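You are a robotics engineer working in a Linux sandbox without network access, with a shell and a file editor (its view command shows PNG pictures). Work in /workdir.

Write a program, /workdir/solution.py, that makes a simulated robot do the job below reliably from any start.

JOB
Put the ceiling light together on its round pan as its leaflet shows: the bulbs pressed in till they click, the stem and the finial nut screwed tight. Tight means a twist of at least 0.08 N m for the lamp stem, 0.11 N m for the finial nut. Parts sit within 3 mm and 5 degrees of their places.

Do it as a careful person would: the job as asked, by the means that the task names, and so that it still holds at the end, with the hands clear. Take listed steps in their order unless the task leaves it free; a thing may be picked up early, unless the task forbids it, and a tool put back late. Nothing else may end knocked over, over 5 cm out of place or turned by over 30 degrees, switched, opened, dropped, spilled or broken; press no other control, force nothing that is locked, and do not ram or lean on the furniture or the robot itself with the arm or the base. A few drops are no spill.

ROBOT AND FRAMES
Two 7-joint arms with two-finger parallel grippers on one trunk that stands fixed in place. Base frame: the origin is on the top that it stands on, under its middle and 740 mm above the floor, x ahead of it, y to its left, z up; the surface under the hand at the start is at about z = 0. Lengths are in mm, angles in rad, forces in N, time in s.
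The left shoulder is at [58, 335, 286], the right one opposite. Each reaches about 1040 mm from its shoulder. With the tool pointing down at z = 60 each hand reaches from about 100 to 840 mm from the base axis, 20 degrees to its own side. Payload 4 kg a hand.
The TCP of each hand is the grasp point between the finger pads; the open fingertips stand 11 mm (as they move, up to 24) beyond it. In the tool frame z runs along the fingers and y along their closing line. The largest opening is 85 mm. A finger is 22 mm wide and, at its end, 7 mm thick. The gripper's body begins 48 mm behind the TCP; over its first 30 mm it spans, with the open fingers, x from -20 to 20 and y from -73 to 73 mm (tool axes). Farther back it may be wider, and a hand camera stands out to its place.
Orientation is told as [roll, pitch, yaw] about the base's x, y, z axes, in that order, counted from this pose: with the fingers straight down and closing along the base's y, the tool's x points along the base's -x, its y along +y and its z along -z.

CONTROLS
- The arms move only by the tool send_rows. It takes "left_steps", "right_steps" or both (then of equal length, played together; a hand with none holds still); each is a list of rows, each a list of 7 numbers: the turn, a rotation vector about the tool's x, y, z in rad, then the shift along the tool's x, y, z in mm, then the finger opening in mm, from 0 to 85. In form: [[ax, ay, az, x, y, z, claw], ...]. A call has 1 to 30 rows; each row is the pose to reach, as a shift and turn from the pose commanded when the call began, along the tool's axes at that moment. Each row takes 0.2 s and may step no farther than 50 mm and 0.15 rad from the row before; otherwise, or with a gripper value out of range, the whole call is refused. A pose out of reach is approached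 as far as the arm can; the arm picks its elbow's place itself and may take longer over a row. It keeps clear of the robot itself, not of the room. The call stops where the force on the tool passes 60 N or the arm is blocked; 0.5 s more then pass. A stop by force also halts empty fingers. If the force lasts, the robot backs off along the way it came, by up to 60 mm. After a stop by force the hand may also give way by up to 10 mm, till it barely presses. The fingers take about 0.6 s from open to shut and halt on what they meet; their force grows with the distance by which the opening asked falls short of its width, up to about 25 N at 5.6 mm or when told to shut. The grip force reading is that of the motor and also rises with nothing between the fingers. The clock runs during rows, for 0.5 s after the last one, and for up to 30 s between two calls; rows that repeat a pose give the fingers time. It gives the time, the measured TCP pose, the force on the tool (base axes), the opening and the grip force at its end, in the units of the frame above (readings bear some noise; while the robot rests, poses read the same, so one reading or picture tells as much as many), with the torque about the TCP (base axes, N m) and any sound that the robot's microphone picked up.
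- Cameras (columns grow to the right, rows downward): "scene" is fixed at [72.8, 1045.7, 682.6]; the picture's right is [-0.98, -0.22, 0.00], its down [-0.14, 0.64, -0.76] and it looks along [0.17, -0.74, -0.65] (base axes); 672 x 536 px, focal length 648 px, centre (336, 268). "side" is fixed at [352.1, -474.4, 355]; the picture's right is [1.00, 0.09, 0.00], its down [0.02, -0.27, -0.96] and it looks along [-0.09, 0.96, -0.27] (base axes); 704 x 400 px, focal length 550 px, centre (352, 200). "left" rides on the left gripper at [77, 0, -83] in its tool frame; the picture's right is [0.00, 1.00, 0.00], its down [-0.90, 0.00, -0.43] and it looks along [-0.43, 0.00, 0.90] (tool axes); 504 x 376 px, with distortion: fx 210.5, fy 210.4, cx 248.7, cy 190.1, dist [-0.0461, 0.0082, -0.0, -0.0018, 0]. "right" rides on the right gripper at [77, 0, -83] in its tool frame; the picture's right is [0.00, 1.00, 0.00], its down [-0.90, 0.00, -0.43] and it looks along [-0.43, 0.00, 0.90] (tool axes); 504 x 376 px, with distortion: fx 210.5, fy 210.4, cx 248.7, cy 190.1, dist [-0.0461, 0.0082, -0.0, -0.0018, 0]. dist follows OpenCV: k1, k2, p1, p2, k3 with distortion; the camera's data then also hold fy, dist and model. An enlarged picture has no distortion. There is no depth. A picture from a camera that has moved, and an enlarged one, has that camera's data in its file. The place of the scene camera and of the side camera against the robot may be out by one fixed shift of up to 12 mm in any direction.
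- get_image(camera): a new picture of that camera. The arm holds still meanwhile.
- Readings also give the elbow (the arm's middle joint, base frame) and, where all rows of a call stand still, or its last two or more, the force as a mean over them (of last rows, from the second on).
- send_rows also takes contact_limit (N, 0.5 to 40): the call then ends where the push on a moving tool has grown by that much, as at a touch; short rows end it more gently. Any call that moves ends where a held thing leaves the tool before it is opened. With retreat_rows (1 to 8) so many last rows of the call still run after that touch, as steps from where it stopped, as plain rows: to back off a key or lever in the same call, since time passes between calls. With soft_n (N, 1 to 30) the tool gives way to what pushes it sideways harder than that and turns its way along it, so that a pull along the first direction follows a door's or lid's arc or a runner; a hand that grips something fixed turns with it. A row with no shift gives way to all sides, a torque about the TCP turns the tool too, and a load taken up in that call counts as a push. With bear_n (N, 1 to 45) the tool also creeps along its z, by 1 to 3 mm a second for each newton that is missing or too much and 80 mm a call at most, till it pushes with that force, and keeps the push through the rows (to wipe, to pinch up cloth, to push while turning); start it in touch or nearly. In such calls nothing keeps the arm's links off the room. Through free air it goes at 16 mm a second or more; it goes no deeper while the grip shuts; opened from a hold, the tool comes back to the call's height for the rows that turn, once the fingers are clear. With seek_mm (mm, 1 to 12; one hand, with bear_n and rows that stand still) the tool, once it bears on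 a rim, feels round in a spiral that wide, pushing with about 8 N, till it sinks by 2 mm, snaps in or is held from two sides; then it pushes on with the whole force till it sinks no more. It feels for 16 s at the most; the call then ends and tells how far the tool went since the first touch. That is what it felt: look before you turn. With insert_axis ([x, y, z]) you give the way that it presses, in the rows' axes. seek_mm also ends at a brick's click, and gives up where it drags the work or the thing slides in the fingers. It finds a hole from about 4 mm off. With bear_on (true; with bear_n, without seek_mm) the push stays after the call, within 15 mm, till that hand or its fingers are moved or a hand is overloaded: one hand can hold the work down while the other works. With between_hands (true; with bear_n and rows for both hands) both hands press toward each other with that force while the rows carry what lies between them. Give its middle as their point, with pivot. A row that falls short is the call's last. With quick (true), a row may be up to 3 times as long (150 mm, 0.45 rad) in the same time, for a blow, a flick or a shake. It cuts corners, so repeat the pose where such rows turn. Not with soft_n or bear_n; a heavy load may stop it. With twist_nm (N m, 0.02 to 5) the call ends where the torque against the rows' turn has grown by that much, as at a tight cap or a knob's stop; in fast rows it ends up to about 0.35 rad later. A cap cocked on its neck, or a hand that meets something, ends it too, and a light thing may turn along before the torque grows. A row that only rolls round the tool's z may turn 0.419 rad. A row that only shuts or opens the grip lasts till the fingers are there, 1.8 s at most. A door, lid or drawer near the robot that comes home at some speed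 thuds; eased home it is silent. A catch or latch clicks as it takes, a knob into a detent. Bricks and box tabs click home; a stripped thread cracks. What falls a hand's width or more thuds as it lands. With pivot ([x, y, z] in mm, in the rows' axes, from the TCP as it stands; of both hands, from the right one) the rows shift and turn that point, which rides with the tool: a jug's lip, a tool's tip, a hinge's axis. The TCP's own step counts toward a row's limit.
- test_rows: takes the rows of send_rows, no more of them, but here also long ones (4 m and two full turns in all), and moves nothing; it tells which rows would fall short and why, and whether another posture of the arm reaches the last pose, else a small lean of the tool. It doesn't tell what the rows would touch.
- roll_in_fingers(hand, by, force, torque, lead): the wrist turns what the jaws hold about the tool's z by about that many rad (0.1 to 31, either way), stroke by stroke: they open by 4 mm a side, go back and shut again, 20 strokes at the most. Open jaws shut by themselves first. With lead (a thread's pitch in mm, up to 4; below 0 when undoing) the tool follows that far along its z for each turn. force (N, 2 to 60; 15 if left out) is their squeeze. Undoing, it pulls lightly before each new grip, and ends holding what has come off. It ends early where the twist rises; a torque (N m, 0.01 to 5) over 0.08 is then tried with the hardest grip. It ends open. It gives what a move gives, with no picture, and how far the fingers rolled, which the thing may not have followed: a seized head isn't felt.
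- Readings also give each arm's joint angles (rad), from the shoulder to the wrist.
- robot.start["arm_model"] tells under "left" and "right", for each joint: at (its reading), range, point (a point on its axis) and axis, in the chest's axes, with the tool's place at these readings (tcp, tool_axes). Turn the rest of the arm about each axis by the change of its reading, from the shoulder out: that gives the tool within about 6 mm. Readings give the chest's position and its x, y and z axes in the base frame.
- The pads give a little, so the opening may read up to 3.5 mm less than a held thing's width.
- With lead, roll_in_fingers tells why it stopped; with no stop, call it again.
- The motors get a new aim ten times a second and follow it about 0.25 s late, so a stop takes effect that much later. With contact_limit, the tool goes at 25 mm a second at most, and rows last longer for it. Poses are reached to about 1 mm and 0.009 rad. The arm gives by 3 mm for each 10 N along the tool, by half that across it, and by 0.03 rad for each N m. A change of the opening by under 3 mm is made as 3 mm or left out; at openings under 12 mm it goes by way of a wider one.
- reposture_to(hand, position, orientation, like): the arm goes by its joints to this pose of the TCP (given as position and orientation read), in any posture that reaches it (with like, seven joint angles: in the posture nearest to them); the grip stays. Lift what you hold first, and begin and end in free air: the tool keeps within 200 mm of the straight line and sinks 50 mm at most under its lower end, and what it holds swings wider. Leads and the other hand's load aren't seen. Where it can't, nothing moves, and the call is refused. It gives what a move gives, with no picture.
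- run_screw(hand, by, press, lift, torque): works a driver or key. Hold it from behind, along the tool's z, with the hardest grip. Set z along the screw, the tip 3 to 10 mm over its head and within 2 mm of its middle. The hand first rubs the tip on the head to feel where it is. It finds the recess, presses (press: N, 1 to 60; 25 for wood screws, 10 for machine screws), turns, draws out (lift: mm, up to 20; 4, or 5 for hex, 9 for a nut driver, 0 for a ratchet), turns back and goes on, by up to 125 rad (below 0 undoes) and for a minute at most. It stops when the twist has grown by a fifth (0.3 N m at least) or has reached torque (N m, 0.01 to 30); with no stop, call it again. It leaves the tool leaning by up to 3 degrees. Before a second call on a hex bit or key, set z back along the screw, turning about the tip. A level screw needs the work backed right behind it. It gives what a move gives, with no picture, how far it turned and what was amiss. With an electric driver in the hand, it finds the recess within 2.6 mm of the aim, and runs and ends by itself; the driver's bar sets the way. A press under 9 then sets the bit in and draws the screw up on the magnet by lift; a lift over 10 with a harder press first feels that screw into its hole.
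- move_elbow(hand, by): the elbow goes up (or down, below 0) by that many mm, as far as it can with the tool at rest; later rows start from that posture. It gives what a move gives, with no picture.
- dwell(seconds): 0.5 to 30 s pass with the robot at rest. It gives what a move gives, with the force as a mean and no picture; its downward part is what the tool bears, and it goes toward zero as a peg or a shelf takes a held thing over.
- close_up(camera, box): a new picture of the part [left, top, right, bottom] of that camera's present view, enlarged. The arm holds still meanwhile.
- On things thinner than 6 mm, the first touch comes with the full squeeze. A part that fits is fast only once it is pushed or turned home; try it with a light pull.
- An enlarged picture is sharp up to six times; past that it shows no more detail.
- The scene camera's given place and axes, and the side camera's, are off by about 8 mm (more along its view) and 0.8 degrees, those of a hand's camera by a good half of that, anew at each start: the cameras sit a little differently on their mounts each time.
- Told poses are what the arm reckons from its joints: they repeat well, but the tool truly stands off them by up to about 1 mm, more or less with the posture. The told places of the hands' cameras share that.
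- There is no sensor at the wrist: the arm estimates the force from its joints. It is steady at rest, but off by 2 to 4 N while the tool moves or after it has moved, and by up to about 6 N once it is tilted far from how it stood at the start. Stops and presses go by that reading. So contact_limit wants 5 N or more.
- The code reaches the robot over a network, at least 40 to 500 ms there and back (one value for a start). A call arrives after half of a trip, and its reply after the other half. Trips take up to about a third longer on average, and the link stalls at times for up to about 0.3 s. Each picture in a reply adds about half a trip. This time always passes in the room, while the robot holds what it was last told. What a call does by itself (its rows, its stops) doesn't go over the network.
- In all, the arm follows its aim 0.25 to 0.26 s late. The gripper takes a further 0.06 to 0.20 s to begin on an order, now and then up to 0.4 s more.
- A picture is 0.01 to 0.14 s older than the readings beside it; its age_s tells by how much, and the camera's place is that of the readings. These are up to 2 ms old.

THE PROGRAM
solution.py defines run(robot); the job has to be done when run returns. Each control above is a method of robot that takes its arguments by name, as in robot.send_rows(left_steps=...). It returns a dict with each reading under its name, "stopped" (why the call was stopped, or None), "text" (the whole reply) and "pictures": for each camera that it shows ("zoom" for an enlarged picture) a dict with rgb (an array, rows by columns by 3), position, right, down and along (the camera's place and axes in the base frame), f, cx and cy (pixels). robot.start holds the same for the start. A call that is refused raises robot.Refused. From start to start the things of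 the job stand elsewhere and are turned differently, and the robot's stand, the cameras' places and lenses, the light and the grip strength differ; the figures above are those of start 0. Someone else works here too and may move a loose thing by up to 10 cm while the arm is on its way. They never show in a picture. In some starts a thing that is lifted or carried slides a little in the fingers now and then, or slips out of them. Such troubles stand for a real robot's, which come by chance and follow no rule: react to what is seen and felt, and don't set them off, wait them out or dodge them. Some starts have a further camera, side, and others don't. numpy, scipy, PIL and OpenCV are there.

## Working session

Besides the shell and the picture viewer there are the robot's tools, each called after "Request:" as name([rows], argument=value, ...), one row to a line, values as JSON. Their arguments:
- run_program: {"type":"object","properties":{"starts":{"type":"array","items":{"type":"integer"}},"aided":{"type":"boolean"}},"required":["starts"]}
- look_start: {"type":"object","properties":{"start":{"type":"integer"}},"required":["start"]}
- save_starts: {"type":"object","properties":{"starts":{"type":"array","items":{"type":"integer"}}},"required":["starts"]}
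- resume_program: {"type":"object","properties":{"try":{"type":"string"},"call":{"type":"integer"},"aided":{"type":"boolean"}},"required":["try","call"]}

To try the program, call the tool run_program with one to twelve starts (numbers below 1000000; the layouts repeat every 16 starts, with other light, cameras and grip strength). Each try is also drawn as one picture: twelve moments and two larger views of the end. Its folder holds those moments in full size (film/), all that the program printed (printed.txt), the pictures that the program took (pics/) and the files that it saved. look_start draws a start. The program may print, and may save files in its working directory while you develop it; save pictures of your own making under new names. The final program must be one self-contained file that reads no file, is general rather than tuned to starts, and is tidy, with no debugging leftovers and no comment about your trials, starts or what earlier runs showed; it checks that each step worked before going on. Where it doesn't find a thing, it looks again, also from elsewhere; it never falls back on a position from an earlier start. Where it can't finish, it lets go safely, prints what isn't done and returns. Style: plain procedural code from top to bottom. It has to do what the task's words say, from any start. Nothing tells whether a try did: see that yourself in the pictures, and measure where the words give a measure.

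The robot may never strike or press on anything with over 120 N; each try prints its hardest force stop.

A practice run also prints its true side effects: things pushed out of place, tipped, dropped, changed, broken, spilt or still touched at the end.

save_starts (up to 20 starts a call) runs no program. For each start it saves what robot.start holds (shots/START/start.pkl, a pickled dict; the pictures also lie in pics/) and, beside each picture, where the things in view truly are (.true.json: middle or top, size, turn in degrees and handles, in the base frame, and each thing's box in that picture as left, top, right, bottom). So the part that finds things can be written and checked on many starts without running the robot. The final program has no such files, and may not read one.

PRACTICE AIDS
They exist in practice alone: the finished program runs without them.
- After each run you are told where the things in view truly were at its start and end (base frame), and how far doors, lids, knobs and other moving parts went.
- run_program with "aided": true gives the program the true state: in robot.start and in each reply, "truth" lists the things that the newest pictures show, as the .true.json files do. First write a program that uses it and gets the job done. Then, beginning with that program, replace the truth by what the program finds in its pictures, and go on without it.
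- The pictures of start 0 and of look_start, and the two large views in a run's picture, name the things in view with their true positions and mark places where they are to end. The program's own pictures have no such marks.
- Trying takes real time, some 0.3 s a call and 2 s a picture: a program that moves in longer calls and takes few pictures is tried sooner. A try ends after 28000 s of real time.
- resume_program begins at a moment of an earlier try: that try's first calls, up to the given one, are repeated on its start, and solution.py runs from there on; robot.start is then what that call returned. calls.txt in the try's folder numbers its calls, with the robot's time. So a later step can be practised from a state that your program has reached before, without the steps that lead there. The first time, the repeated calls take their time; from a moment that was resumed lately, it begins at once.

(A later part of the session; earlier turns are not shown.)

```bash
cd /workdir && wc -l src/*.py exp/*.py dev/*.py && cat src/a_head.py src/b_motion.py
```

```text
   25 src/a_head.py
  190 src/b_motion.py
  158 src/c_vision.py
   35 src/d_calib.py
  127 src/e_parts.py
  125 src/f_survey.py
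   56 exp/base.py
   65 exp/dbg.py
   27 exp/e10.py
   15 exp/e11.py
   38 exp/e12.py
   40 exp/e13.py
    9 exp/e14.py
   40 exp/e2.py
   16 exp/e3.py
   11 exp/e4.py
   19 exp/e5.py
   37 exp/e6.py
   39 exp/e7.py
   26 exp/e8.py
   18 exp/e9.py
   57 dev/bulbdims.py
   47 dev/cal1.py
   42 dev/cal2.py
   21 dev/cal3.py
   34 dev/cal4.py
   24 dev/dims.py
   35 dev/dims2.py
   27 dev/dims3.py
   41 dev/env.py
   17 dev/find1.py
   16 dev/find2.py
   11 dev/mont.py
   20 dev/overview.py
   11 dev/plan1.py
    9 dev/t.py
   51 dev/vis.py
 1579 total
"""Puts the ceiling light together: reflector, three bulbs, stem, dome shade, trim ring, finial nut."""
import cv2
import numpy as np
from scipy import ndimage as ndi
from scipy.optimize import least_squares
from scipy.spatial.transform import Rotation

HANDS = ("left", "right")
OTHER = {"left": "right", "right": "left"}
SIDE = {"left": 1.0, "right": -1.0}
EX, EY, EZ = np.eye(3)
DOWN = np.diag([-1.0, 1.0, -1.0])
WRIST = 309.5
CAMERA = np.array([[0, -0.9027, -0.4303, 77], [1, 0, 0, 0], [0, -0.4303, 0.9027, -83], [0, 0, 0, 1]])

NOW = {}      # the newest readings
AIM = {}      # hand -> pose last commanded
CLAW = {}     # hand -> opening last commanded
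MOUNT = {}    # hand -> its camera's measured pose in the tool frame
LENS = {}     # hand -> its camera's picture size, centre and focal length


class Trouble(Exception):
    """A step went wrong."""


# ---------------------------------------------------------------- geometry

def vec(*values):
    return np.array(values, float)


def norm(v):
    return np.linalg.norm(v, axis=-1)


def unit(v):
    return v / np.maximum(norm(v), 1e-9)[..., None]


def wrap(angle, period=2 * np.pi):
    return (angle + period / 2) % period - period / 2


def heading(v):
    return np.arctan2(v[1], v[0])


def level(angle):
    return vec(np.cos(angle), np.sin(angle), 0)


def turn(rotvec):
    return Rotation.from_rotvec(rotvec).as_matrix()


def rotvec(matrix):
    return Rotation.from_matrix(matrix).as_rotvec()


def swing(a, b):
    """The shortest rotation vector that takes direction a to direction b."""
    axis = np.cross(a, b)
    return unit(axis) * np.arctan2(norm(axis), a @ b)


def frame(origin, axes=np.eye(3)):
    pose = np.eye(4)
    pose[:3, :3], pose[:3, 3] = axes, origin
    return pose


def apply(pose, points):
    return points @ pose[:3, :3].T + pose[:3, 3]


def inverse(pose):
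    return np.linalg.inv(pose)


def shifted(pose, shift):
    return frame(pose[:3, 3] + shift, pose[:3, :3])


def backed(pose, distance):
    return shifted(pose, -distance * pose[:3, 2])


def at_height(pose, z):
    return shifted(pose, EZ * (z - pose[2, 3]))


def pointing_down(position, side, lean=0.0):
    """Tool pose with the camera on the given side (a heading); lean tips the wrist toward that side."""
    return frame(position, turn(EZ * (side + np.pi)) @ DOWN @ turn(-EY * lean))


# ---------------------------------------------------------------- moving the arms

def shoulder(hand):
    return vec(60, 330 * SIDE[hand], 286)


def told(hand):
    axes = Rotation.from_euler("xyz", NOW[hand + "_orientation"]).as_matrix() @ DOWN
    return frame(NOW[hand + "_position"], axes)


def opening(hand):
    return NOW[hand + "_width"]


def force(hand):
    return vec(*NOW[hand + "_ft_force"])


def take_readings(reply):
    NOW.clear()
    NOW.update(reply)
    return reply


def lean_and_twist(hand, pose):
    """The tool's lean from plumb, and its turn from where the camera faces away from the shoulder."""
    lean = swing(-EZ, pose[:3, 2])
    side = heading(turn(-lean) @ pose[:3, 0])
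    return lean, wrap(side - heading(pose[:3, 3] - shoulder(hand)))


def ease(hand, pose):
    """How far the arm is from its limits at the pose: 1 is ample, under 0 is out of reach."""
    wrist = pose[:3, 3] - WRIST * pose[:3, 2] - shoulder(hand)
    span = norm(wrist)
    if not 246 < span < 727:
        return -1.0
    sideways = unit(np.cross(EZ, wrist))
    elbow = 421 * turn(-sideways * np.arccos((421 ** 2 + span ** 2 - 314 ** 2) / (2 * 421 * span))) @ unit(wrist)
    forearm = unit(wrist - elbow)
    hinge = np.cross(forearm, pose[:3, 2])
    swivel = np.arccos(np.clip(unit(hinge) @ sideways, -1, 1))
    bend = np.arctan2(norm(hinge), forearm @ pose[:3, 2])
    roll = np.arctan2(hinge @ pose[:3, 0], -hinge @ pose[:3, 1])
    twist = lean_and_twist(hand, pose)[1]
    return min(1.0, (span - 246) / 30, (727 - span) / 30, (2.0 - swivel) / 0.6, (bend - 0.15) / 0.3, (1.95 - bend) / 0.3,
               (2.9 - max(abs(roll), abs(twist), abs(roll - twist))) / 0.6)


def straight(a, b, step=45.0):
    """Poses from a to b, one row apart."""
    shift, spin = b[:3, 3] - a[:3, 3], rotvec(b[:3, :3] @ a[:3, :3].T)
    count = int(max(1, np.ceil(norm(shift) / step), np.ceil(norm(spin) / 0.14)))
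    return [frame(a[:3, 3] + shift * k / count, turn(spin * k / count) @ a[:3, :3]) for k in range(1, count + 1)]


def across(hand, a, b):
    """Poses from a to b that keep off the robot's columns and turn the way the wrist can."""
    (lean_a, twist_a), (lean_b, twist_b) = lean_and_twist(hand, a), lean_and_twist(hand, b)
    count = int(2 + max(norm(b[:3, 3] - a[:3, 3]) / 40, (abs(twist_b - twist_a) + norm(lean_b - lean_a)) / 0.13))
    poses = []
    for s in np.arange(1, count + 1) / count:
        position = a[:3, 3] + s * (b[:3, 3] - a[:3, 3])
        for column in (shoulder(hand)[:2], np.zeros(2)):
            ends = [min(260, norm(end[:2, 3] - column)) for end in (a, b)]
            room = min(260, ends[0] + 400 * s, ends[1] + 400 * (1 - s))
            position[:2] = column + unit(position[:2] - column) * max(room, norm(position[:2] - column))
        side = heading(position - shoulder(hand)) + twist_a + s * (twist_b - twist_a)
        poses.append(frame(position, turn(lean_a + s * (lean_b - lean_a)) @ pointing_down(position, side)[:3, :3]))
    return poses


def rows_for(hand, poses):
    steps = [inverse(AIM[hand]) @ pose for pose in poses]
    return [[*map(float, rotvec(step[:3, :3])), *map(float, step[:3, 3]), float(CLAW[hand])] for step in steps]


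def play(robot, hand, poses, **options):
    """Runs the hand through the poses; returns why it stopped early, or None."""
    fine = [AIM[hand]]
    for pose in poses:
        fine += straight(fine[-1], pose, 49.0)
    for first in range(1, len(fine), 30):
        part = fine[first:first + 30]
        reply = take_readings(robot.send_rows(**{hand + "_steps": rows_for(hand, part)}, **options))
        short = next((key for key in reply if "out of reach" in key), None)
        off = inverse(part[-1]) @ told(hand)
        AIM[hand] = part[-1] if norm(off[:3, 3]) < 1.6 and norm(rotvec(off[:3, :3])) < 0.014 else told(hand)
        if reply["stopped"]:
            AIM[hand] = told(hand)
        if reply["stopped"] or short:
            return reply["stopped"] or reply[short]
    return None


def move(robot, hand, *poses):
    """A move through free air."""
    stopped = play(robot, hand, poses)
    if stopped:
        raise Trouble(f"the {hand} arm stopped on its way: {stopped}")


def set_claw(robot, hand, width):
    CLAW[hand] = width
    play(robot, hand, [AIM[hand]] * 2)
    return opening(hand)



def unwind(robot, hand):
    """Turns the upper arm back to the middle of its range; the tool ends where it was."""
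    pose, joints = AIM[hand], NOW[hand + "_joint angles"]
    like = [-SIDE[hand] * heading(pose[:3, 3] - shoulder(hand)), 0.2, 0, joints[3], 0, joints[5],
            -SIDE[hand] * lean_and_twist(hand, pose)[1]]
    angles = Rotation.from_matrix(pose[:3, :3] @ DOWN).as_euler("xyz")
    take_readings(robot.reposture_to(hand=hand, position=pose[:3, 3].tolist(), orientation=angles.tolist(),
                                     like=[float(angle) for angle in like]))
```

```bash
cd /workdir && cat src/c_vision.py src/d_calib.py
```

```text
# ---------------------------------------------------------------- pictures

def project(view, points):
    seen = apply(inverse(view["camera"]), points)
    return view["centre"] + view["f"] * seen[..., :2] / np.maximum(seen[..., 2:], 1.0)


def sample(image, pixels):
    """The image's values at the pixels, 0 outside it."""
    flat = np.clip(pixels, -9, 9999).reshape(-1, 2).astype(np.float32)
    grid = np.resize(flat, (len(flat) // 1024 + 1, 1024, 2))
    values = cv2.remap(image, grid, None, cv2.INTER_LINEAR).reshape(-1, *image.shape[2:])
    return values[:len(flat)].reshape(pixels.shape[:-1] + image.shape[2:])


def inside(view, pixels, border=2):
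    return ((pixels > border) & (pixels < vec(*view["colour"].shape[1::-1]) - 1 - border)).all(-1)


def as_view(picture, hand):
    """A picture with its true camera pose, and the tool's pose as it was taken."""
    left, _, right = np.linalg.svd(np.array([picture["right"], picture["down"], picture["along"]]).T)
    tool = frame(picture["position"], left @ right) @ inverse(CAMERA)
    colour = cv2.GaussianBlur(picture["rgb"].astype(np.float32), (0, 0), 0.8)
    return {"hand": hand, "tool": tool, "camera": tool @ MOUNT[hand], "colour": colour,
            "f": picture["f"], "centre": vec(picture["cx"], picture["cy"]) - 0.5}


def picture_of(robot, hand, box):
    return as_view(robot.close_up(camera=hand, box=[float(edge) for edge in box])["pictures"]["zoom"], hand)


def look(robot, hand, point, span):
    """An enlarged picture that shows about span mm around the point."""
    seen = apply(inverse(told(hand) @ MOUNT[hand]), point)
    flat, size, f = seen[:2] / max(seen[2], 1), LENS[hand]["size"], LENS[hand]["f"]
    half = size / 2 * np.clip(f * span / max(seen[2], 1) / size[1], 1 / 6, 1)
    middle = np.clip(LENS[hand]["centre"] + f * flat * (1 - 0.04 * min(flat @ flat, 2)), half, size - half)
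    return picture_of(robot, hand, [*(middle - half), *(middle + half)])


# ---------------------------------------------------------------- fitting outlines to pictures
# An outline is an array of rows: a point on an edge, and the edge's direction there.

def line(a, b, count=6):
    s = (np.arange(count)[:, None] + 0.5) / count
    a, b = vec(*a), vec(*b)
    return np.hstack([a + s * (b - a), np.tile(unit(b - a), (count, 1))])


def circle(radius, z, count=36):
    a = np.arange(count) * 2 * np.pi / count
    zero = np.zeros(count)
    return np.column_stack([radius * np.cos(a), radius * np.sin(a), zero + z, -np.sin(a), np.cos(a), zero])


def rectangle(centre, length, width, count=5):
    corners = vec(*centre) + np.array([[1, 1, 0], [-1, 1, 0], [-1, -1, 0], [1, -1, 0]]) * vec(length, width, 0) / 2
    sides = zip(corners, np.roll(corners, -1, 0))
    return np.vstack([line(0.92 * a + 0.08 * b, 0.08 * a + 0.92 * b, count) for a, b in sides])


def placed(pose, outline):
    return np.hstack([apply(pose, outline[:, :3]), outline[:, 3:] @ pose[:3, :3].T])


def traced(view, outline):
    """The outline's pixels and the directions across it."""
    pixels = project(view, outline[..., :3])
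    along = unit(project(view, outline[..., :3] + 0.1 * outline[..., 3:]) - pixels)
    return pixels, along[..., ::-1] * vec(-1, 1)


def edge_directions(colour):
    """Per pixel, the edge's direction as a doubled angle; sharp edges count alike whatever their contrast."""
    gx, gy = (cv2.Sobel(np.sqrt(colour + 4), cv2.CV_32F, *order) / 4 for order in ((1, 0), (0, 1)))
    xx, yy, xy = (cv2.transform(product, np.full((1, 3), 1 / 3)) for product in (gx * gx, gy * gy, gx * gy))
    return np.dstack([xx - yy, 2 * xy]) / (xx + yy + 0.04)[..., None]


def edge_score(view, outlines, blur):
    """For each outline, the number of its points that agree with the picture's edges."""
    if ("edges", blur) not in view:
        view["edges", blur] = cv2.GaussianBlur(edge_directions(view["colour"]), (0, 0), blur) * max(1.0, 0.6 * blur)
    pixels, normal = traced(view, outlines)
    field = sample(view["edges", blur], pixels)
    agreement = field[..., 0] * (normal[..., 0] ** 2 - normal[..., 1] ** 2) + field[..., 1] * 2 * normal.prod(-1)
    return np.minimum(agreement, 1.0).sum(-1)


def steps(limit, step):
    return np.arange(-limit, limit + step / 2, step)


def grid(*axes):
    return np.stack(np.meshgrid(*axes, indexing="ij"), -1).reshape(-1, len(axes))


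def seen_outline(outline_of, pose, view):
    return placed(pose, outline_of(apply(inverse(pose), view["camera"][:3, 3])))


def search_part(views, outline_of, poses, shifts, blur=2.0):
    """The best of the poses at the best of the shifts (on the base's axes), and its score."""
    parts = np.array_split(np.hstack([shifts, 0 * shifts])[:, None], len(shifts) // 1500 + 1)
    scores = np.zeros((len(poses), len(shifts)))
    for row, pose in zip(scores, poses):
        visible = 0
        for view in views:
            outline = seen_outline(outline_of, pose, view)
            outline = outline[inside(view, project(view, outline[:, :3]))]
            row += np.concatenate([edge_score(view, outline + part, blur) for part in parts])
            visible += len(outline)
        row /= max(visible, 30)
    which, where = np.unravel_index(scores.argmax(), scores.shape)
    return shifted(poses[which], shifts[where]), scores.max()


def nearest_edges(view, outline, reach):
    """For each point of the outline, the clearest edge within reach (pixels) across it."""
    pixels, normal = traced(view, outline)
    offsets = steps(reach + 1, 0.5)
    across_edge = pixels[:, None] + offsets[:, None] * normal[:, None]
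    along = (normal[:, ::-1] * vec(-1, 1))[:, None]
    profile = sum(sample(view["colour"], across_edge + k * along) for k in (-2, -1, 0, 1, 2)) / 5
    slope = norm(profile[:, 2:] - profile[:, :-2]) / np.sqrt(3)
    low, mid, high = slope[:, :-2], slope[:, 1:-1], slope[:, 2:]
    peaks = np.sqrt(mid) * (mid >= low) * (mid >= high) * np.exp(-0.5 * (offsets[2:-2] / reach) ** 2)
    at = np.arange(len(pixels)), peaks.argmax(1)
    offset = offsets[2:-2][at[1]] + 0.25 * (low[at] - high[at]) / np.minimum(low[at] - 2 * mid[at] + high[at], -1e-6)
    found = (peaks[at] > 0.9) & inside(view, across_edge[:, 0]) & inside(view, across_edge[:, -1])
    return pixels + offset[:, None] * normal, normal, found * np.minimum(1.0, mid[at] / 4)


def fit_part(views, outline_of, pose, about, shift, spin, reaches=(8, 5, 3, 2)):
    """The pose near the given one that lays the outline on the pictures' edges, and the share that then lies on one.
    Shift and spin tell how far it is likely to be off, on the axes of the frame `about`."""
    spread, best = np.maximum(vec(*shift, *spin), 1e-4), np.zeros(6)

    def motion(x):
        return about @ frame(x[:3], turn(x[3:])) @ inverse(about)

    for reach in reaches:
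        outlines = [seen_outline(outline_of, motion(best) @ pose, view) for view in views]
        edges = [nearest_edges(view, outline, reach) for view, outline in zip(views, outlines)]
        weight, undo = np.concatenate([edge[2] for edge in edges]), inverse(motion(best))

        def gaps(x):
            step = motion(x) @ undo
            return np.concatenate([((project(view, apply(step, outline[:, :3])) - pixels) * normal).sum(1)
                                   for view, outline, (pixels, normal, _) in zip(views, outlines, edges)])

        best = least_squares(lambda x: np.append(gaps(x) * weight, x / spread), best,
                             loss="cauchy", f_scale=reach / 4, x_scale=spread, max_nfev=12).x
    return motion(best) @ pose, np.mean((abs(gaps(best)) < 1.0) & (weight > 0.2))



# ---------------------------------------------------------------- the hand cameras' true mounts

def gripper_outline():
    """Edges of the open pads and of the palm, in the tool frame."""
    edges = []
    for s in (1, -1):
        edges += [line((-10.8, s * 42.84, -24), (-10.8, s * 42.84, 3), 12),
                  line((-6, s * 42.84, 11.2), (6, s * 42.84, 11.2), 6),
                  line((11.36, s * 44.33, -25), (11.36, s * 44.33, 5), 12),
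                  line((11.36, s * 49.4, -25), (11.36, s * 49.4, 5), 12),
                  line((11.36, s * 45.3, -26.48), (11.36, s * 49, -26.48), 4),
                  line((10, s * 45.3, 9.59), (10, s * 48.8, 9.59), 4),
                  line((10.93, s * 8.5, -48.8), (10.93, s * 14.7, -48.8), 8),
                  line((10.93, s * 15.39, -49.3), (10.93, s * 15.39, -51.1), 5),
                  line((10.93, s * 7.07, -49.01), (10.93, s * 0.8, -50.7), 8)]
    return np.vstack(edges)


def gripper_pictures(robot, hand):
    centre, f = LENS[hand]["centre"], LENS[hand]["f"]
    boxes = [(-0.85, 0.05, -0.08, 0.62), (0.06, 0.05, 0.83, 0.62), (-0.4, 0.31, 0.37, 0.88)]
    return [picture_of(robot, hand, np.tile(centre, 2) + f * vec(*box)) for box in boxes]


def measure_mount(hand, views):
    """Sets MOUNT from pictures of the hand's own open fingers; tells whether they fitted."""
    edges, views, pose = gripper_outline(), [dict(view, camera=CAMERA) for view in views], np.eye(4)
    for step, count, blur in ((1.5, 10, 5.0), (0.5, 4, 2.5)):
        pose = search_part(views, lambda eye: edges, [pose], grid(*[steps(count * step, step)] * 3), blur)[0]
    pose, share = fit_part(views, lambda eye: edges, pose, CAMERA, (5, 5, 5), (0.01, 0.01, 0.01), (8, 6, 4, 3, 2))
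    MOUNT[hand] = inverse(pose) @ CAMERA
    return share > 0.22
```

```bash
cd /workdir && cat src/e_parts.py src/f_survey.py
```

```text
# ---------------------------------------------------------------- the parts' shapes
# A part's frame has its z along the part's axis and its origin at the lower end. A profile lists heights and radii.

SOCKETS = [43.1 * level(np.radians(120 * k - 90)) for k in range(3)]
SOCKET_TOP = 29.7
BULB = [(10.8, 10.5), *((53.5 + 7.3 * np.sin(a), 10.5 * np.cos(a)) for a in np.linspace(0, np.pi / 2, 9))]
STEM = [(0, 7.6), (13.8, 7.6), (13.8, 5.95), (61, 5.95), (61, 10.7), (85, 10.7), (85, 3.95), (122.5, 3.95), (122.5, 3), (124.2, 3)]
FINIAL = [(0, 11.4), (11, 11.4), (11, 12.9), (23.6, 12.9), (24.55, 9.9), (28.6, 4.27), (33.25, 5.7), (39.1, 1)]
RING = [(0, 21.1), (7, 21.1)]
PAN = [(0, 100), (18, 100), (18, 56), (SOCKET_TOP, 56)]
REFLECTOR = [(0, 74.45), (2, 74.45), (2, 14.5), (40, 14.5)]
DOME = [(0, 88), (20, 87.6), (40, 85.2), (55, 81), (70, 73), (80, 63.4), (90, 46), (98, 19.6), (117.8, 19.6)]


def flanks(profile, eye, step):
    """Both sides of a turned shape as the eye sees them."""
    edges = [np.zeros((0, 6))]
    for low, high in zip(np.array(profile), np.array(profile[1:])):
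        if high[0] > low[0]:
            count = int(np.ceil(norm(high - low) / step))
            h, r = (low + (np.arange(count)[:, None] + 0.5) / count * (high - low)).T
            slope = (high[1] - low[1]) / (high[0] - low[0])
            cosine = (r - slope * (h - eye[2])) / max(norm(eye[:2]), 1e-6)
            h, r, half = h[abs(cosine) < 1], r[abs(cosine) < 1], np.arccos(cosine[abs(cosine) < 1])
            for a in (heading(eye) + half, heading(eye) - half):
                points = np.column_stack([r * np.cos(a), r * np.sin(a), h])
                outward = np.column_stack([np.cos(a), np.sin(a), 0 * a - slope])
                edges.append(np.hstack([points, unit(np.cross(outward, points - eye))]))
    return np.vstack(edges)


def unhidden(edges, profile, eye):
    """The points of the edges that the turned shape doesn't hide from the eye."""
    outline = np.vstack(edges)
    rays = outline[:, None, :3] + unit(eye - outline[:, :3])[:, None] * np.geomspace(0.6, 150, 32)[:, None]
    radii = np.interp(rays[..., 2], *np.transpose(profile), left=0, right=0)
    return outline[(norm(rays[..., :2]) > radii - 0.2).all(1)]


def pan_outline(eye):
    tops = [rectangle(socket + SOCKET_TOP * EZ, *size) for socket in SOCKETS for size in ((21.14, 17.11), (14.7, 5.53))]
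    return np.vstack(tops + [circle(100, 18, 48)])


def reflector_outline(eye):
    holes = [rectangle(socket + 2 * EZ, 22.84, 18.81) for socket in SOCKETS]
    return np.vstack([circle(74.45, 2, 60), circle(14.5, 40, 20), circle(10.7, 40, 20), *holes])


def blade_outline(eye):
    """The edges of a bulb's chamfered blade on those of its faces that are turned to the eye."""
    corners = np.array([[1, 1], [-1, 1], [-1, -1], [1, -1]]) / 2
    tiers = np.array([np.column_stack([corners * size, np.full(4, z)])
                      for size, z in (((11.8, 2.35), 0), ((13.9, 4.75), 2.9), ((13.9, 4.75), 10.8))])
    after = np.roll(tiers, -1, 1)
    front = (np.cross(after - tiers, np.roll(tiers, -1, 0) - tiers) * (eye - tiers)).sum(-1) > 0
    edges = []
    for k in range(4):
        edges += [(tiers[0, k], after[0, k], 7 - 5 * (k % 2), front[0, k] or eye[2] < 0),
                  (tiers[2, k], after[2, k], 5 - 3 * (k % 2), front[1, k]),
                  *((tiers[j, k], tiers[j + 1, k], 3 + 2 * j, front[j, k] or front[j, k - 1]) for j in (0, 1))]
    return np.vstack([line(a, b, count) for a, b, count, seen in edges if seen])


def bulb_outline(eye):
    return unhidden([flanks(BULB, eye, 2), circle(10.5, 10.8, 24), circle(10.5, 26.3, 24), blade_outline(eye)], BULB, eye)


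def stem_outline(eye):
    """From near by, the sides of the hexagon and of the knurl are left out: they change as the stem turns."""
    sides = [STEM] if norm(eye) > 300 else [STEM[2:4], STEM[6:8]]
    rims = [circle(STEM[k][1], STEM[k][0], count) for k, count in ((0, 16), (2, 16), (5, 30), (6, 12), (9, 16))]
    return unhidden([flanks(side, eye, 3) for side in sides] + rims, STEM, eye)


def finial_outline(eye):
    sides = [FINIAL] if norm(eye) > 250 else [FINIAL[:2], FINIAL[5:]]
    rims = [circle(FINIAL[k][1], FINIAL[k][0], count) for k, count in ((0, 40), (3, 24), (4, 16), (6, 20))]
    return unhidden([flanks(side, eye, 1.2) for side in sides] + rims, FINIAL, eye)


def ring_outline(eye):
    return unhidden([circle(21.1, 0), circle(21.1, 7), circle(4.77, 7, 16)], RING, eye)


def dome_outline(eye):
    return unhidden([circle(19.6, 117.8), circle(5.54, 117.8, 20), circle(88, 0)], DOME, eye)


def leaflet_outline(eye):
    """The sloping sides of a leaflet on its stand, whose origin is the middle of its foot."""
    return np.vstack([line((0, y, 0), (110, y, 190), 30) for y in (-210, 210)] + [line((0, -210, 0), (0, 210, 0), 20)])


# Per kind: its outline and profile; the width where it is gripped upright, and how far down the fingertips go.
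PARTS = {"pan": dict(outline=pan_outline, profile=PAN, width=8, floor=12),
         "reflector": dict(outline=reflector_outline, profile=REFLECTOR, width=29, floor=23.5),
         "bulb": dict(outline=bulb_outline, profile=[(0, 7), (10.8, 7), *BULB], width=21, floor=34),
         "stem": dict(outline=stem_outline, profile=STEM, width=22.5, floor=62),
         "dome": dict(outline=dome_outline, profile=DOME, width=39, floor=100),
         "ring": dict(outline=ring_outline, profile=RING, width=42, floor=1),
         "finial": dict(outline=finial_outline, profile=FINIAL, width=26.5, floor=11.5)}


def surface(profile, step):
    """Points all over a turned shape."""
    corners = np.array([(profile[0][0], 0), *profile, (profile[-1][0], 0)], float)
    rings = np.vstack([np.linspace(a, b, int(norm(b - a) / step) + 2) for a, b in zip(corners, corners[1:])])
    return np.vstack([circle(r, h, int(6.3 * r / step) + 4)[:, :3] for h, r in rings])


def lying(position, toward):
    """The pose of a part that lies with its axis along the heading."""
    return frame(position, np.array([np.cross(EZ, level(toward)), EZ, level(toward)]).T)


def standing(position, yaw=0.0):
    return frame(position, turn(EZ * yaw))


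def rolled(pose, angle):
    return pose @ frame(np.zeros(3), turn(EZ * angle))


def tip_of(width):
    """How far the fingertips stand beyond the TCP."""
    return 24.2 - 13 * ((width / 2 - 5) / 37.5) ** 2


# ---------------------------------------------------------------- finding things on the table
# The plan is a grid of cells on the table: its rows run along x, its columns along y.

CELL = 2.0
CORNER = np.array([-100.0, -960.0])
PLAN = (460, 1000)


def plan_to_pixels(view, z):
    cells = [[0, CELL, CORNER[0]], [CELL, 0, CORNER[1]], [0, 0, z], [0, 0, 1]]
    lens = [[view["f"], 0, view["centre"][0]], [0, view["f"], view["centre"][1]], [0, 0, 1]]
    return lens @ inverse(view["camera"])[:3] @ cells


def on_plan(view, image, z):
    return cv2.warpPerspective(image, plan_to_pixels(view, z), PLAN[::-1], flags=cv2.WARP_INVERSE_MAP | cv2.INTER_LINEAR)


def cells_of(points):
    cells = np.clip(np.rint((points[..., :2] - CORNER) / CELL).astype(int), 0, np.array(PLAN) - 1)
    return cells[..., 0], cells[..., 1]


def mean_plan(views, z, layer_of):
    """The mean over the views of layer_of(the view's colours and tints as they fall on the plan at height z)."""
    total, count = 0, np.zeros(PLAN, np.float32)
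    for view in views:
        seen = cv2.erode(on_plan(view, np.ones(view["colour"].shape[:2], np.uint8), z), np.ones((5, 5)))
        total = total + np.atleast_3d(layer_of(view)) * seen[..., None]
        count += seen
    return total / np.maximum(count, 1)[..., None]


def add_tints(views):
    """Tells of each pixel how much lighter, warmer and greener than the table it is."""
    for hand in HANDS:
        own = [view for view in views if view["hand"] == hand]
        logs = np.log(np.vstack([view["colour"][::6, ::6].reshape(-1, 3) for view in own]) + 4)
        table = np.median(logs[logs.mean(1) > np.quantile(logs.mean(1), 0.4)], 0)
        for view in own:
            view["tint"] = cv2.transform(np.log(view["colour"] + 4) - table,
                                         np.array([[1 / 3, 1 / 3, 1 / 3], [1, 0, -1], [-0.6, 1, -0.4]]))


def edge_plan(views, z):
    return mean_plan(views, z, lambda view: edge_directions(on_plan(view, view["colour"], z)))


def match_plan(edges, outline):
    """Per cell, how well the plan's edges agree with a level outline about it."""
    half = np.ceil(abs(outline[:, :2]).max(0) / CELL).astype(int) + 4
    kernel = np.zeros((*(2 * half + 1), 2), np.float32)
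    angle = 2 * np.arctan2(-outline[:, 4], outline[:, 3])
    np.add.at(kernel, tuple((np.rint(outline[:, :2] / CELL).astype(int) + half).T), np.stack([np.cos(angle), np.sin(angle)], 1))
    kernel = cv2.GaussianBlur(kernel, (0, 0), 0.8) / len(outline)
    return sum(cv2.filter2D(edges[..., k], -1, kernel[..., k], borderType=cv2.BORDER_CONSTANT) for k in (0, 1))


def blob_plan(layer, radius):
    """Per cell, how much a round patch about it stands out from its surroundings."""
    return cv2.GaussianBlur(layer, (0, 0), 0.6 * radius / CELL) - cv2.GaussianBlur(layer, (0, 0), 1.8 * radius / CELL)


def peaks(score, count, gap):
    """The places of the highest scores, a gap apart."""
    score, places = score.copy(), []
    for _ in range(count):
        row, column = np.unravel_index(score.argmax(), PLAN)
        places.append(vec(*(CORNER + CELL * vec(row, column)), 0))
        cv2.circle(score, (int(column), int(row)), int(gap / CELL), float(score.min()), -1)
    return places


def views_of(views, point, count=6):
    """The views that show the point, the nearest first."""
    showing = [view for view in views if inside(view, project(view, point), 12)]
    return sorted(showing, key=lambda view: norm(view["camera"][:3, 3] - point))[:count]


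def all_round(count):
    return np.arange(count) * 2 * np.pi / count


def hints(kind, views):
    """Per cell, a sign of a part of that kind; and the ways in which it may rest with that sign at the origin."""
    if kind == "bulb":
        tint = mean_plan(views, 12, lambda view: np.clip(on_plan(view, view["tint"], 12), -0.8, 0.8))
        return blob_plan(0.5 * tint[..., 0] + tint[..., 1] + 3 * tint[..., 2], 12), \
            [lying(10.5 * EZ, a) @ frame(-43 * EZ) for a in all_round(24)]
    if kind == "finial":
        tint = mean_plan(views, 12, lambda view: np.clip(on_plan(view, view["tint"], 12), -1.2, 0))
        return blob_plan(-tint[..., 0], 14), [lying(12.6 * EZ, a) @ frame(-15 * EZ) for a in all_round(24)] + [np.eye(4)]
    z, radius, foot, turns = {"pan": (18, 100, 0, 90), "reflector": (2, 74.45, 0, 72), "dome": (118, 19.6, 0, 1),
                              "ring": (7, 21.1, 0, 1), "stem": (91, 10.7, 6, 1)}[kind]
    return match_plan(edge_plan(views, z), circle(radius, 0, 400)), [standing(foot * EZ, a) for a in all_round(turns)]


def find(kind, views, allowed):
    """Poses where a part of that kind seems to rest, each with a score, the likeliest first."""
    signs, poses = hints(kind, views)
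    outline_of, found = PARTS[kind]["outline"], []
    for place in peaks(np.where(allowed, signs, signs.min()), 3 if len(poses) > 30 else 10, 20):
        near = views_of(views, place + poses[0][2, 3] * EZ + (kind in ("dome", "stem")) * 80 * EZ)
        if near:
            pose, _ = search_part(near, outline_of, [shifted(pose, place) for pose in poses],
                                  grid(steps(4, 2), steps(4, 2), [0, 4, 8]), 2.0)
            upright = pose[2, 2] > 0.7
            about = frame(pose[:3, 3]) if upright else pose @ frame(25 * EZ)
            spin = (0, 0, 0.05) if upright else (0.1, 0.1, 0)
            pose, _ = fit_part(near, outline_of, pose, about, (3, 3, 3), spin, (4, 3, 2))
            found.append(search_part(near, outline_of, [pose], np.zeros((1, 3)), 1.0))
    return sorted(found, key=lambda item: -item[1])


def find_leaflets(views):
    edges, yaws, found = edge_plan(views, 0), steps(0.12, 0.015), []
    foot = line((0, -210, 0), (0, 210, 0), 400)
    scores = np.array([match_plan(edges, placed(standing(np.zeros(3), yaw), foot)) for yaw in yaws])
    for place in peaks(scores.max(0), 16, 60):
        pose = standing(place, yaws[scores[(slice(None), *cells_of(place))].argmax()])
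        near = [view for view in views if inside(view, project(view, placed(pose, foot)[::20, :3])).any()]
        found.append(search_part(near, leaflet_outline, [pose], grid(steps(4, 2), steps(60, 2), [0]) @ pose[:3, :3].T, 1.5))
    return sorted(found, key=lambda item: -item[1])
```

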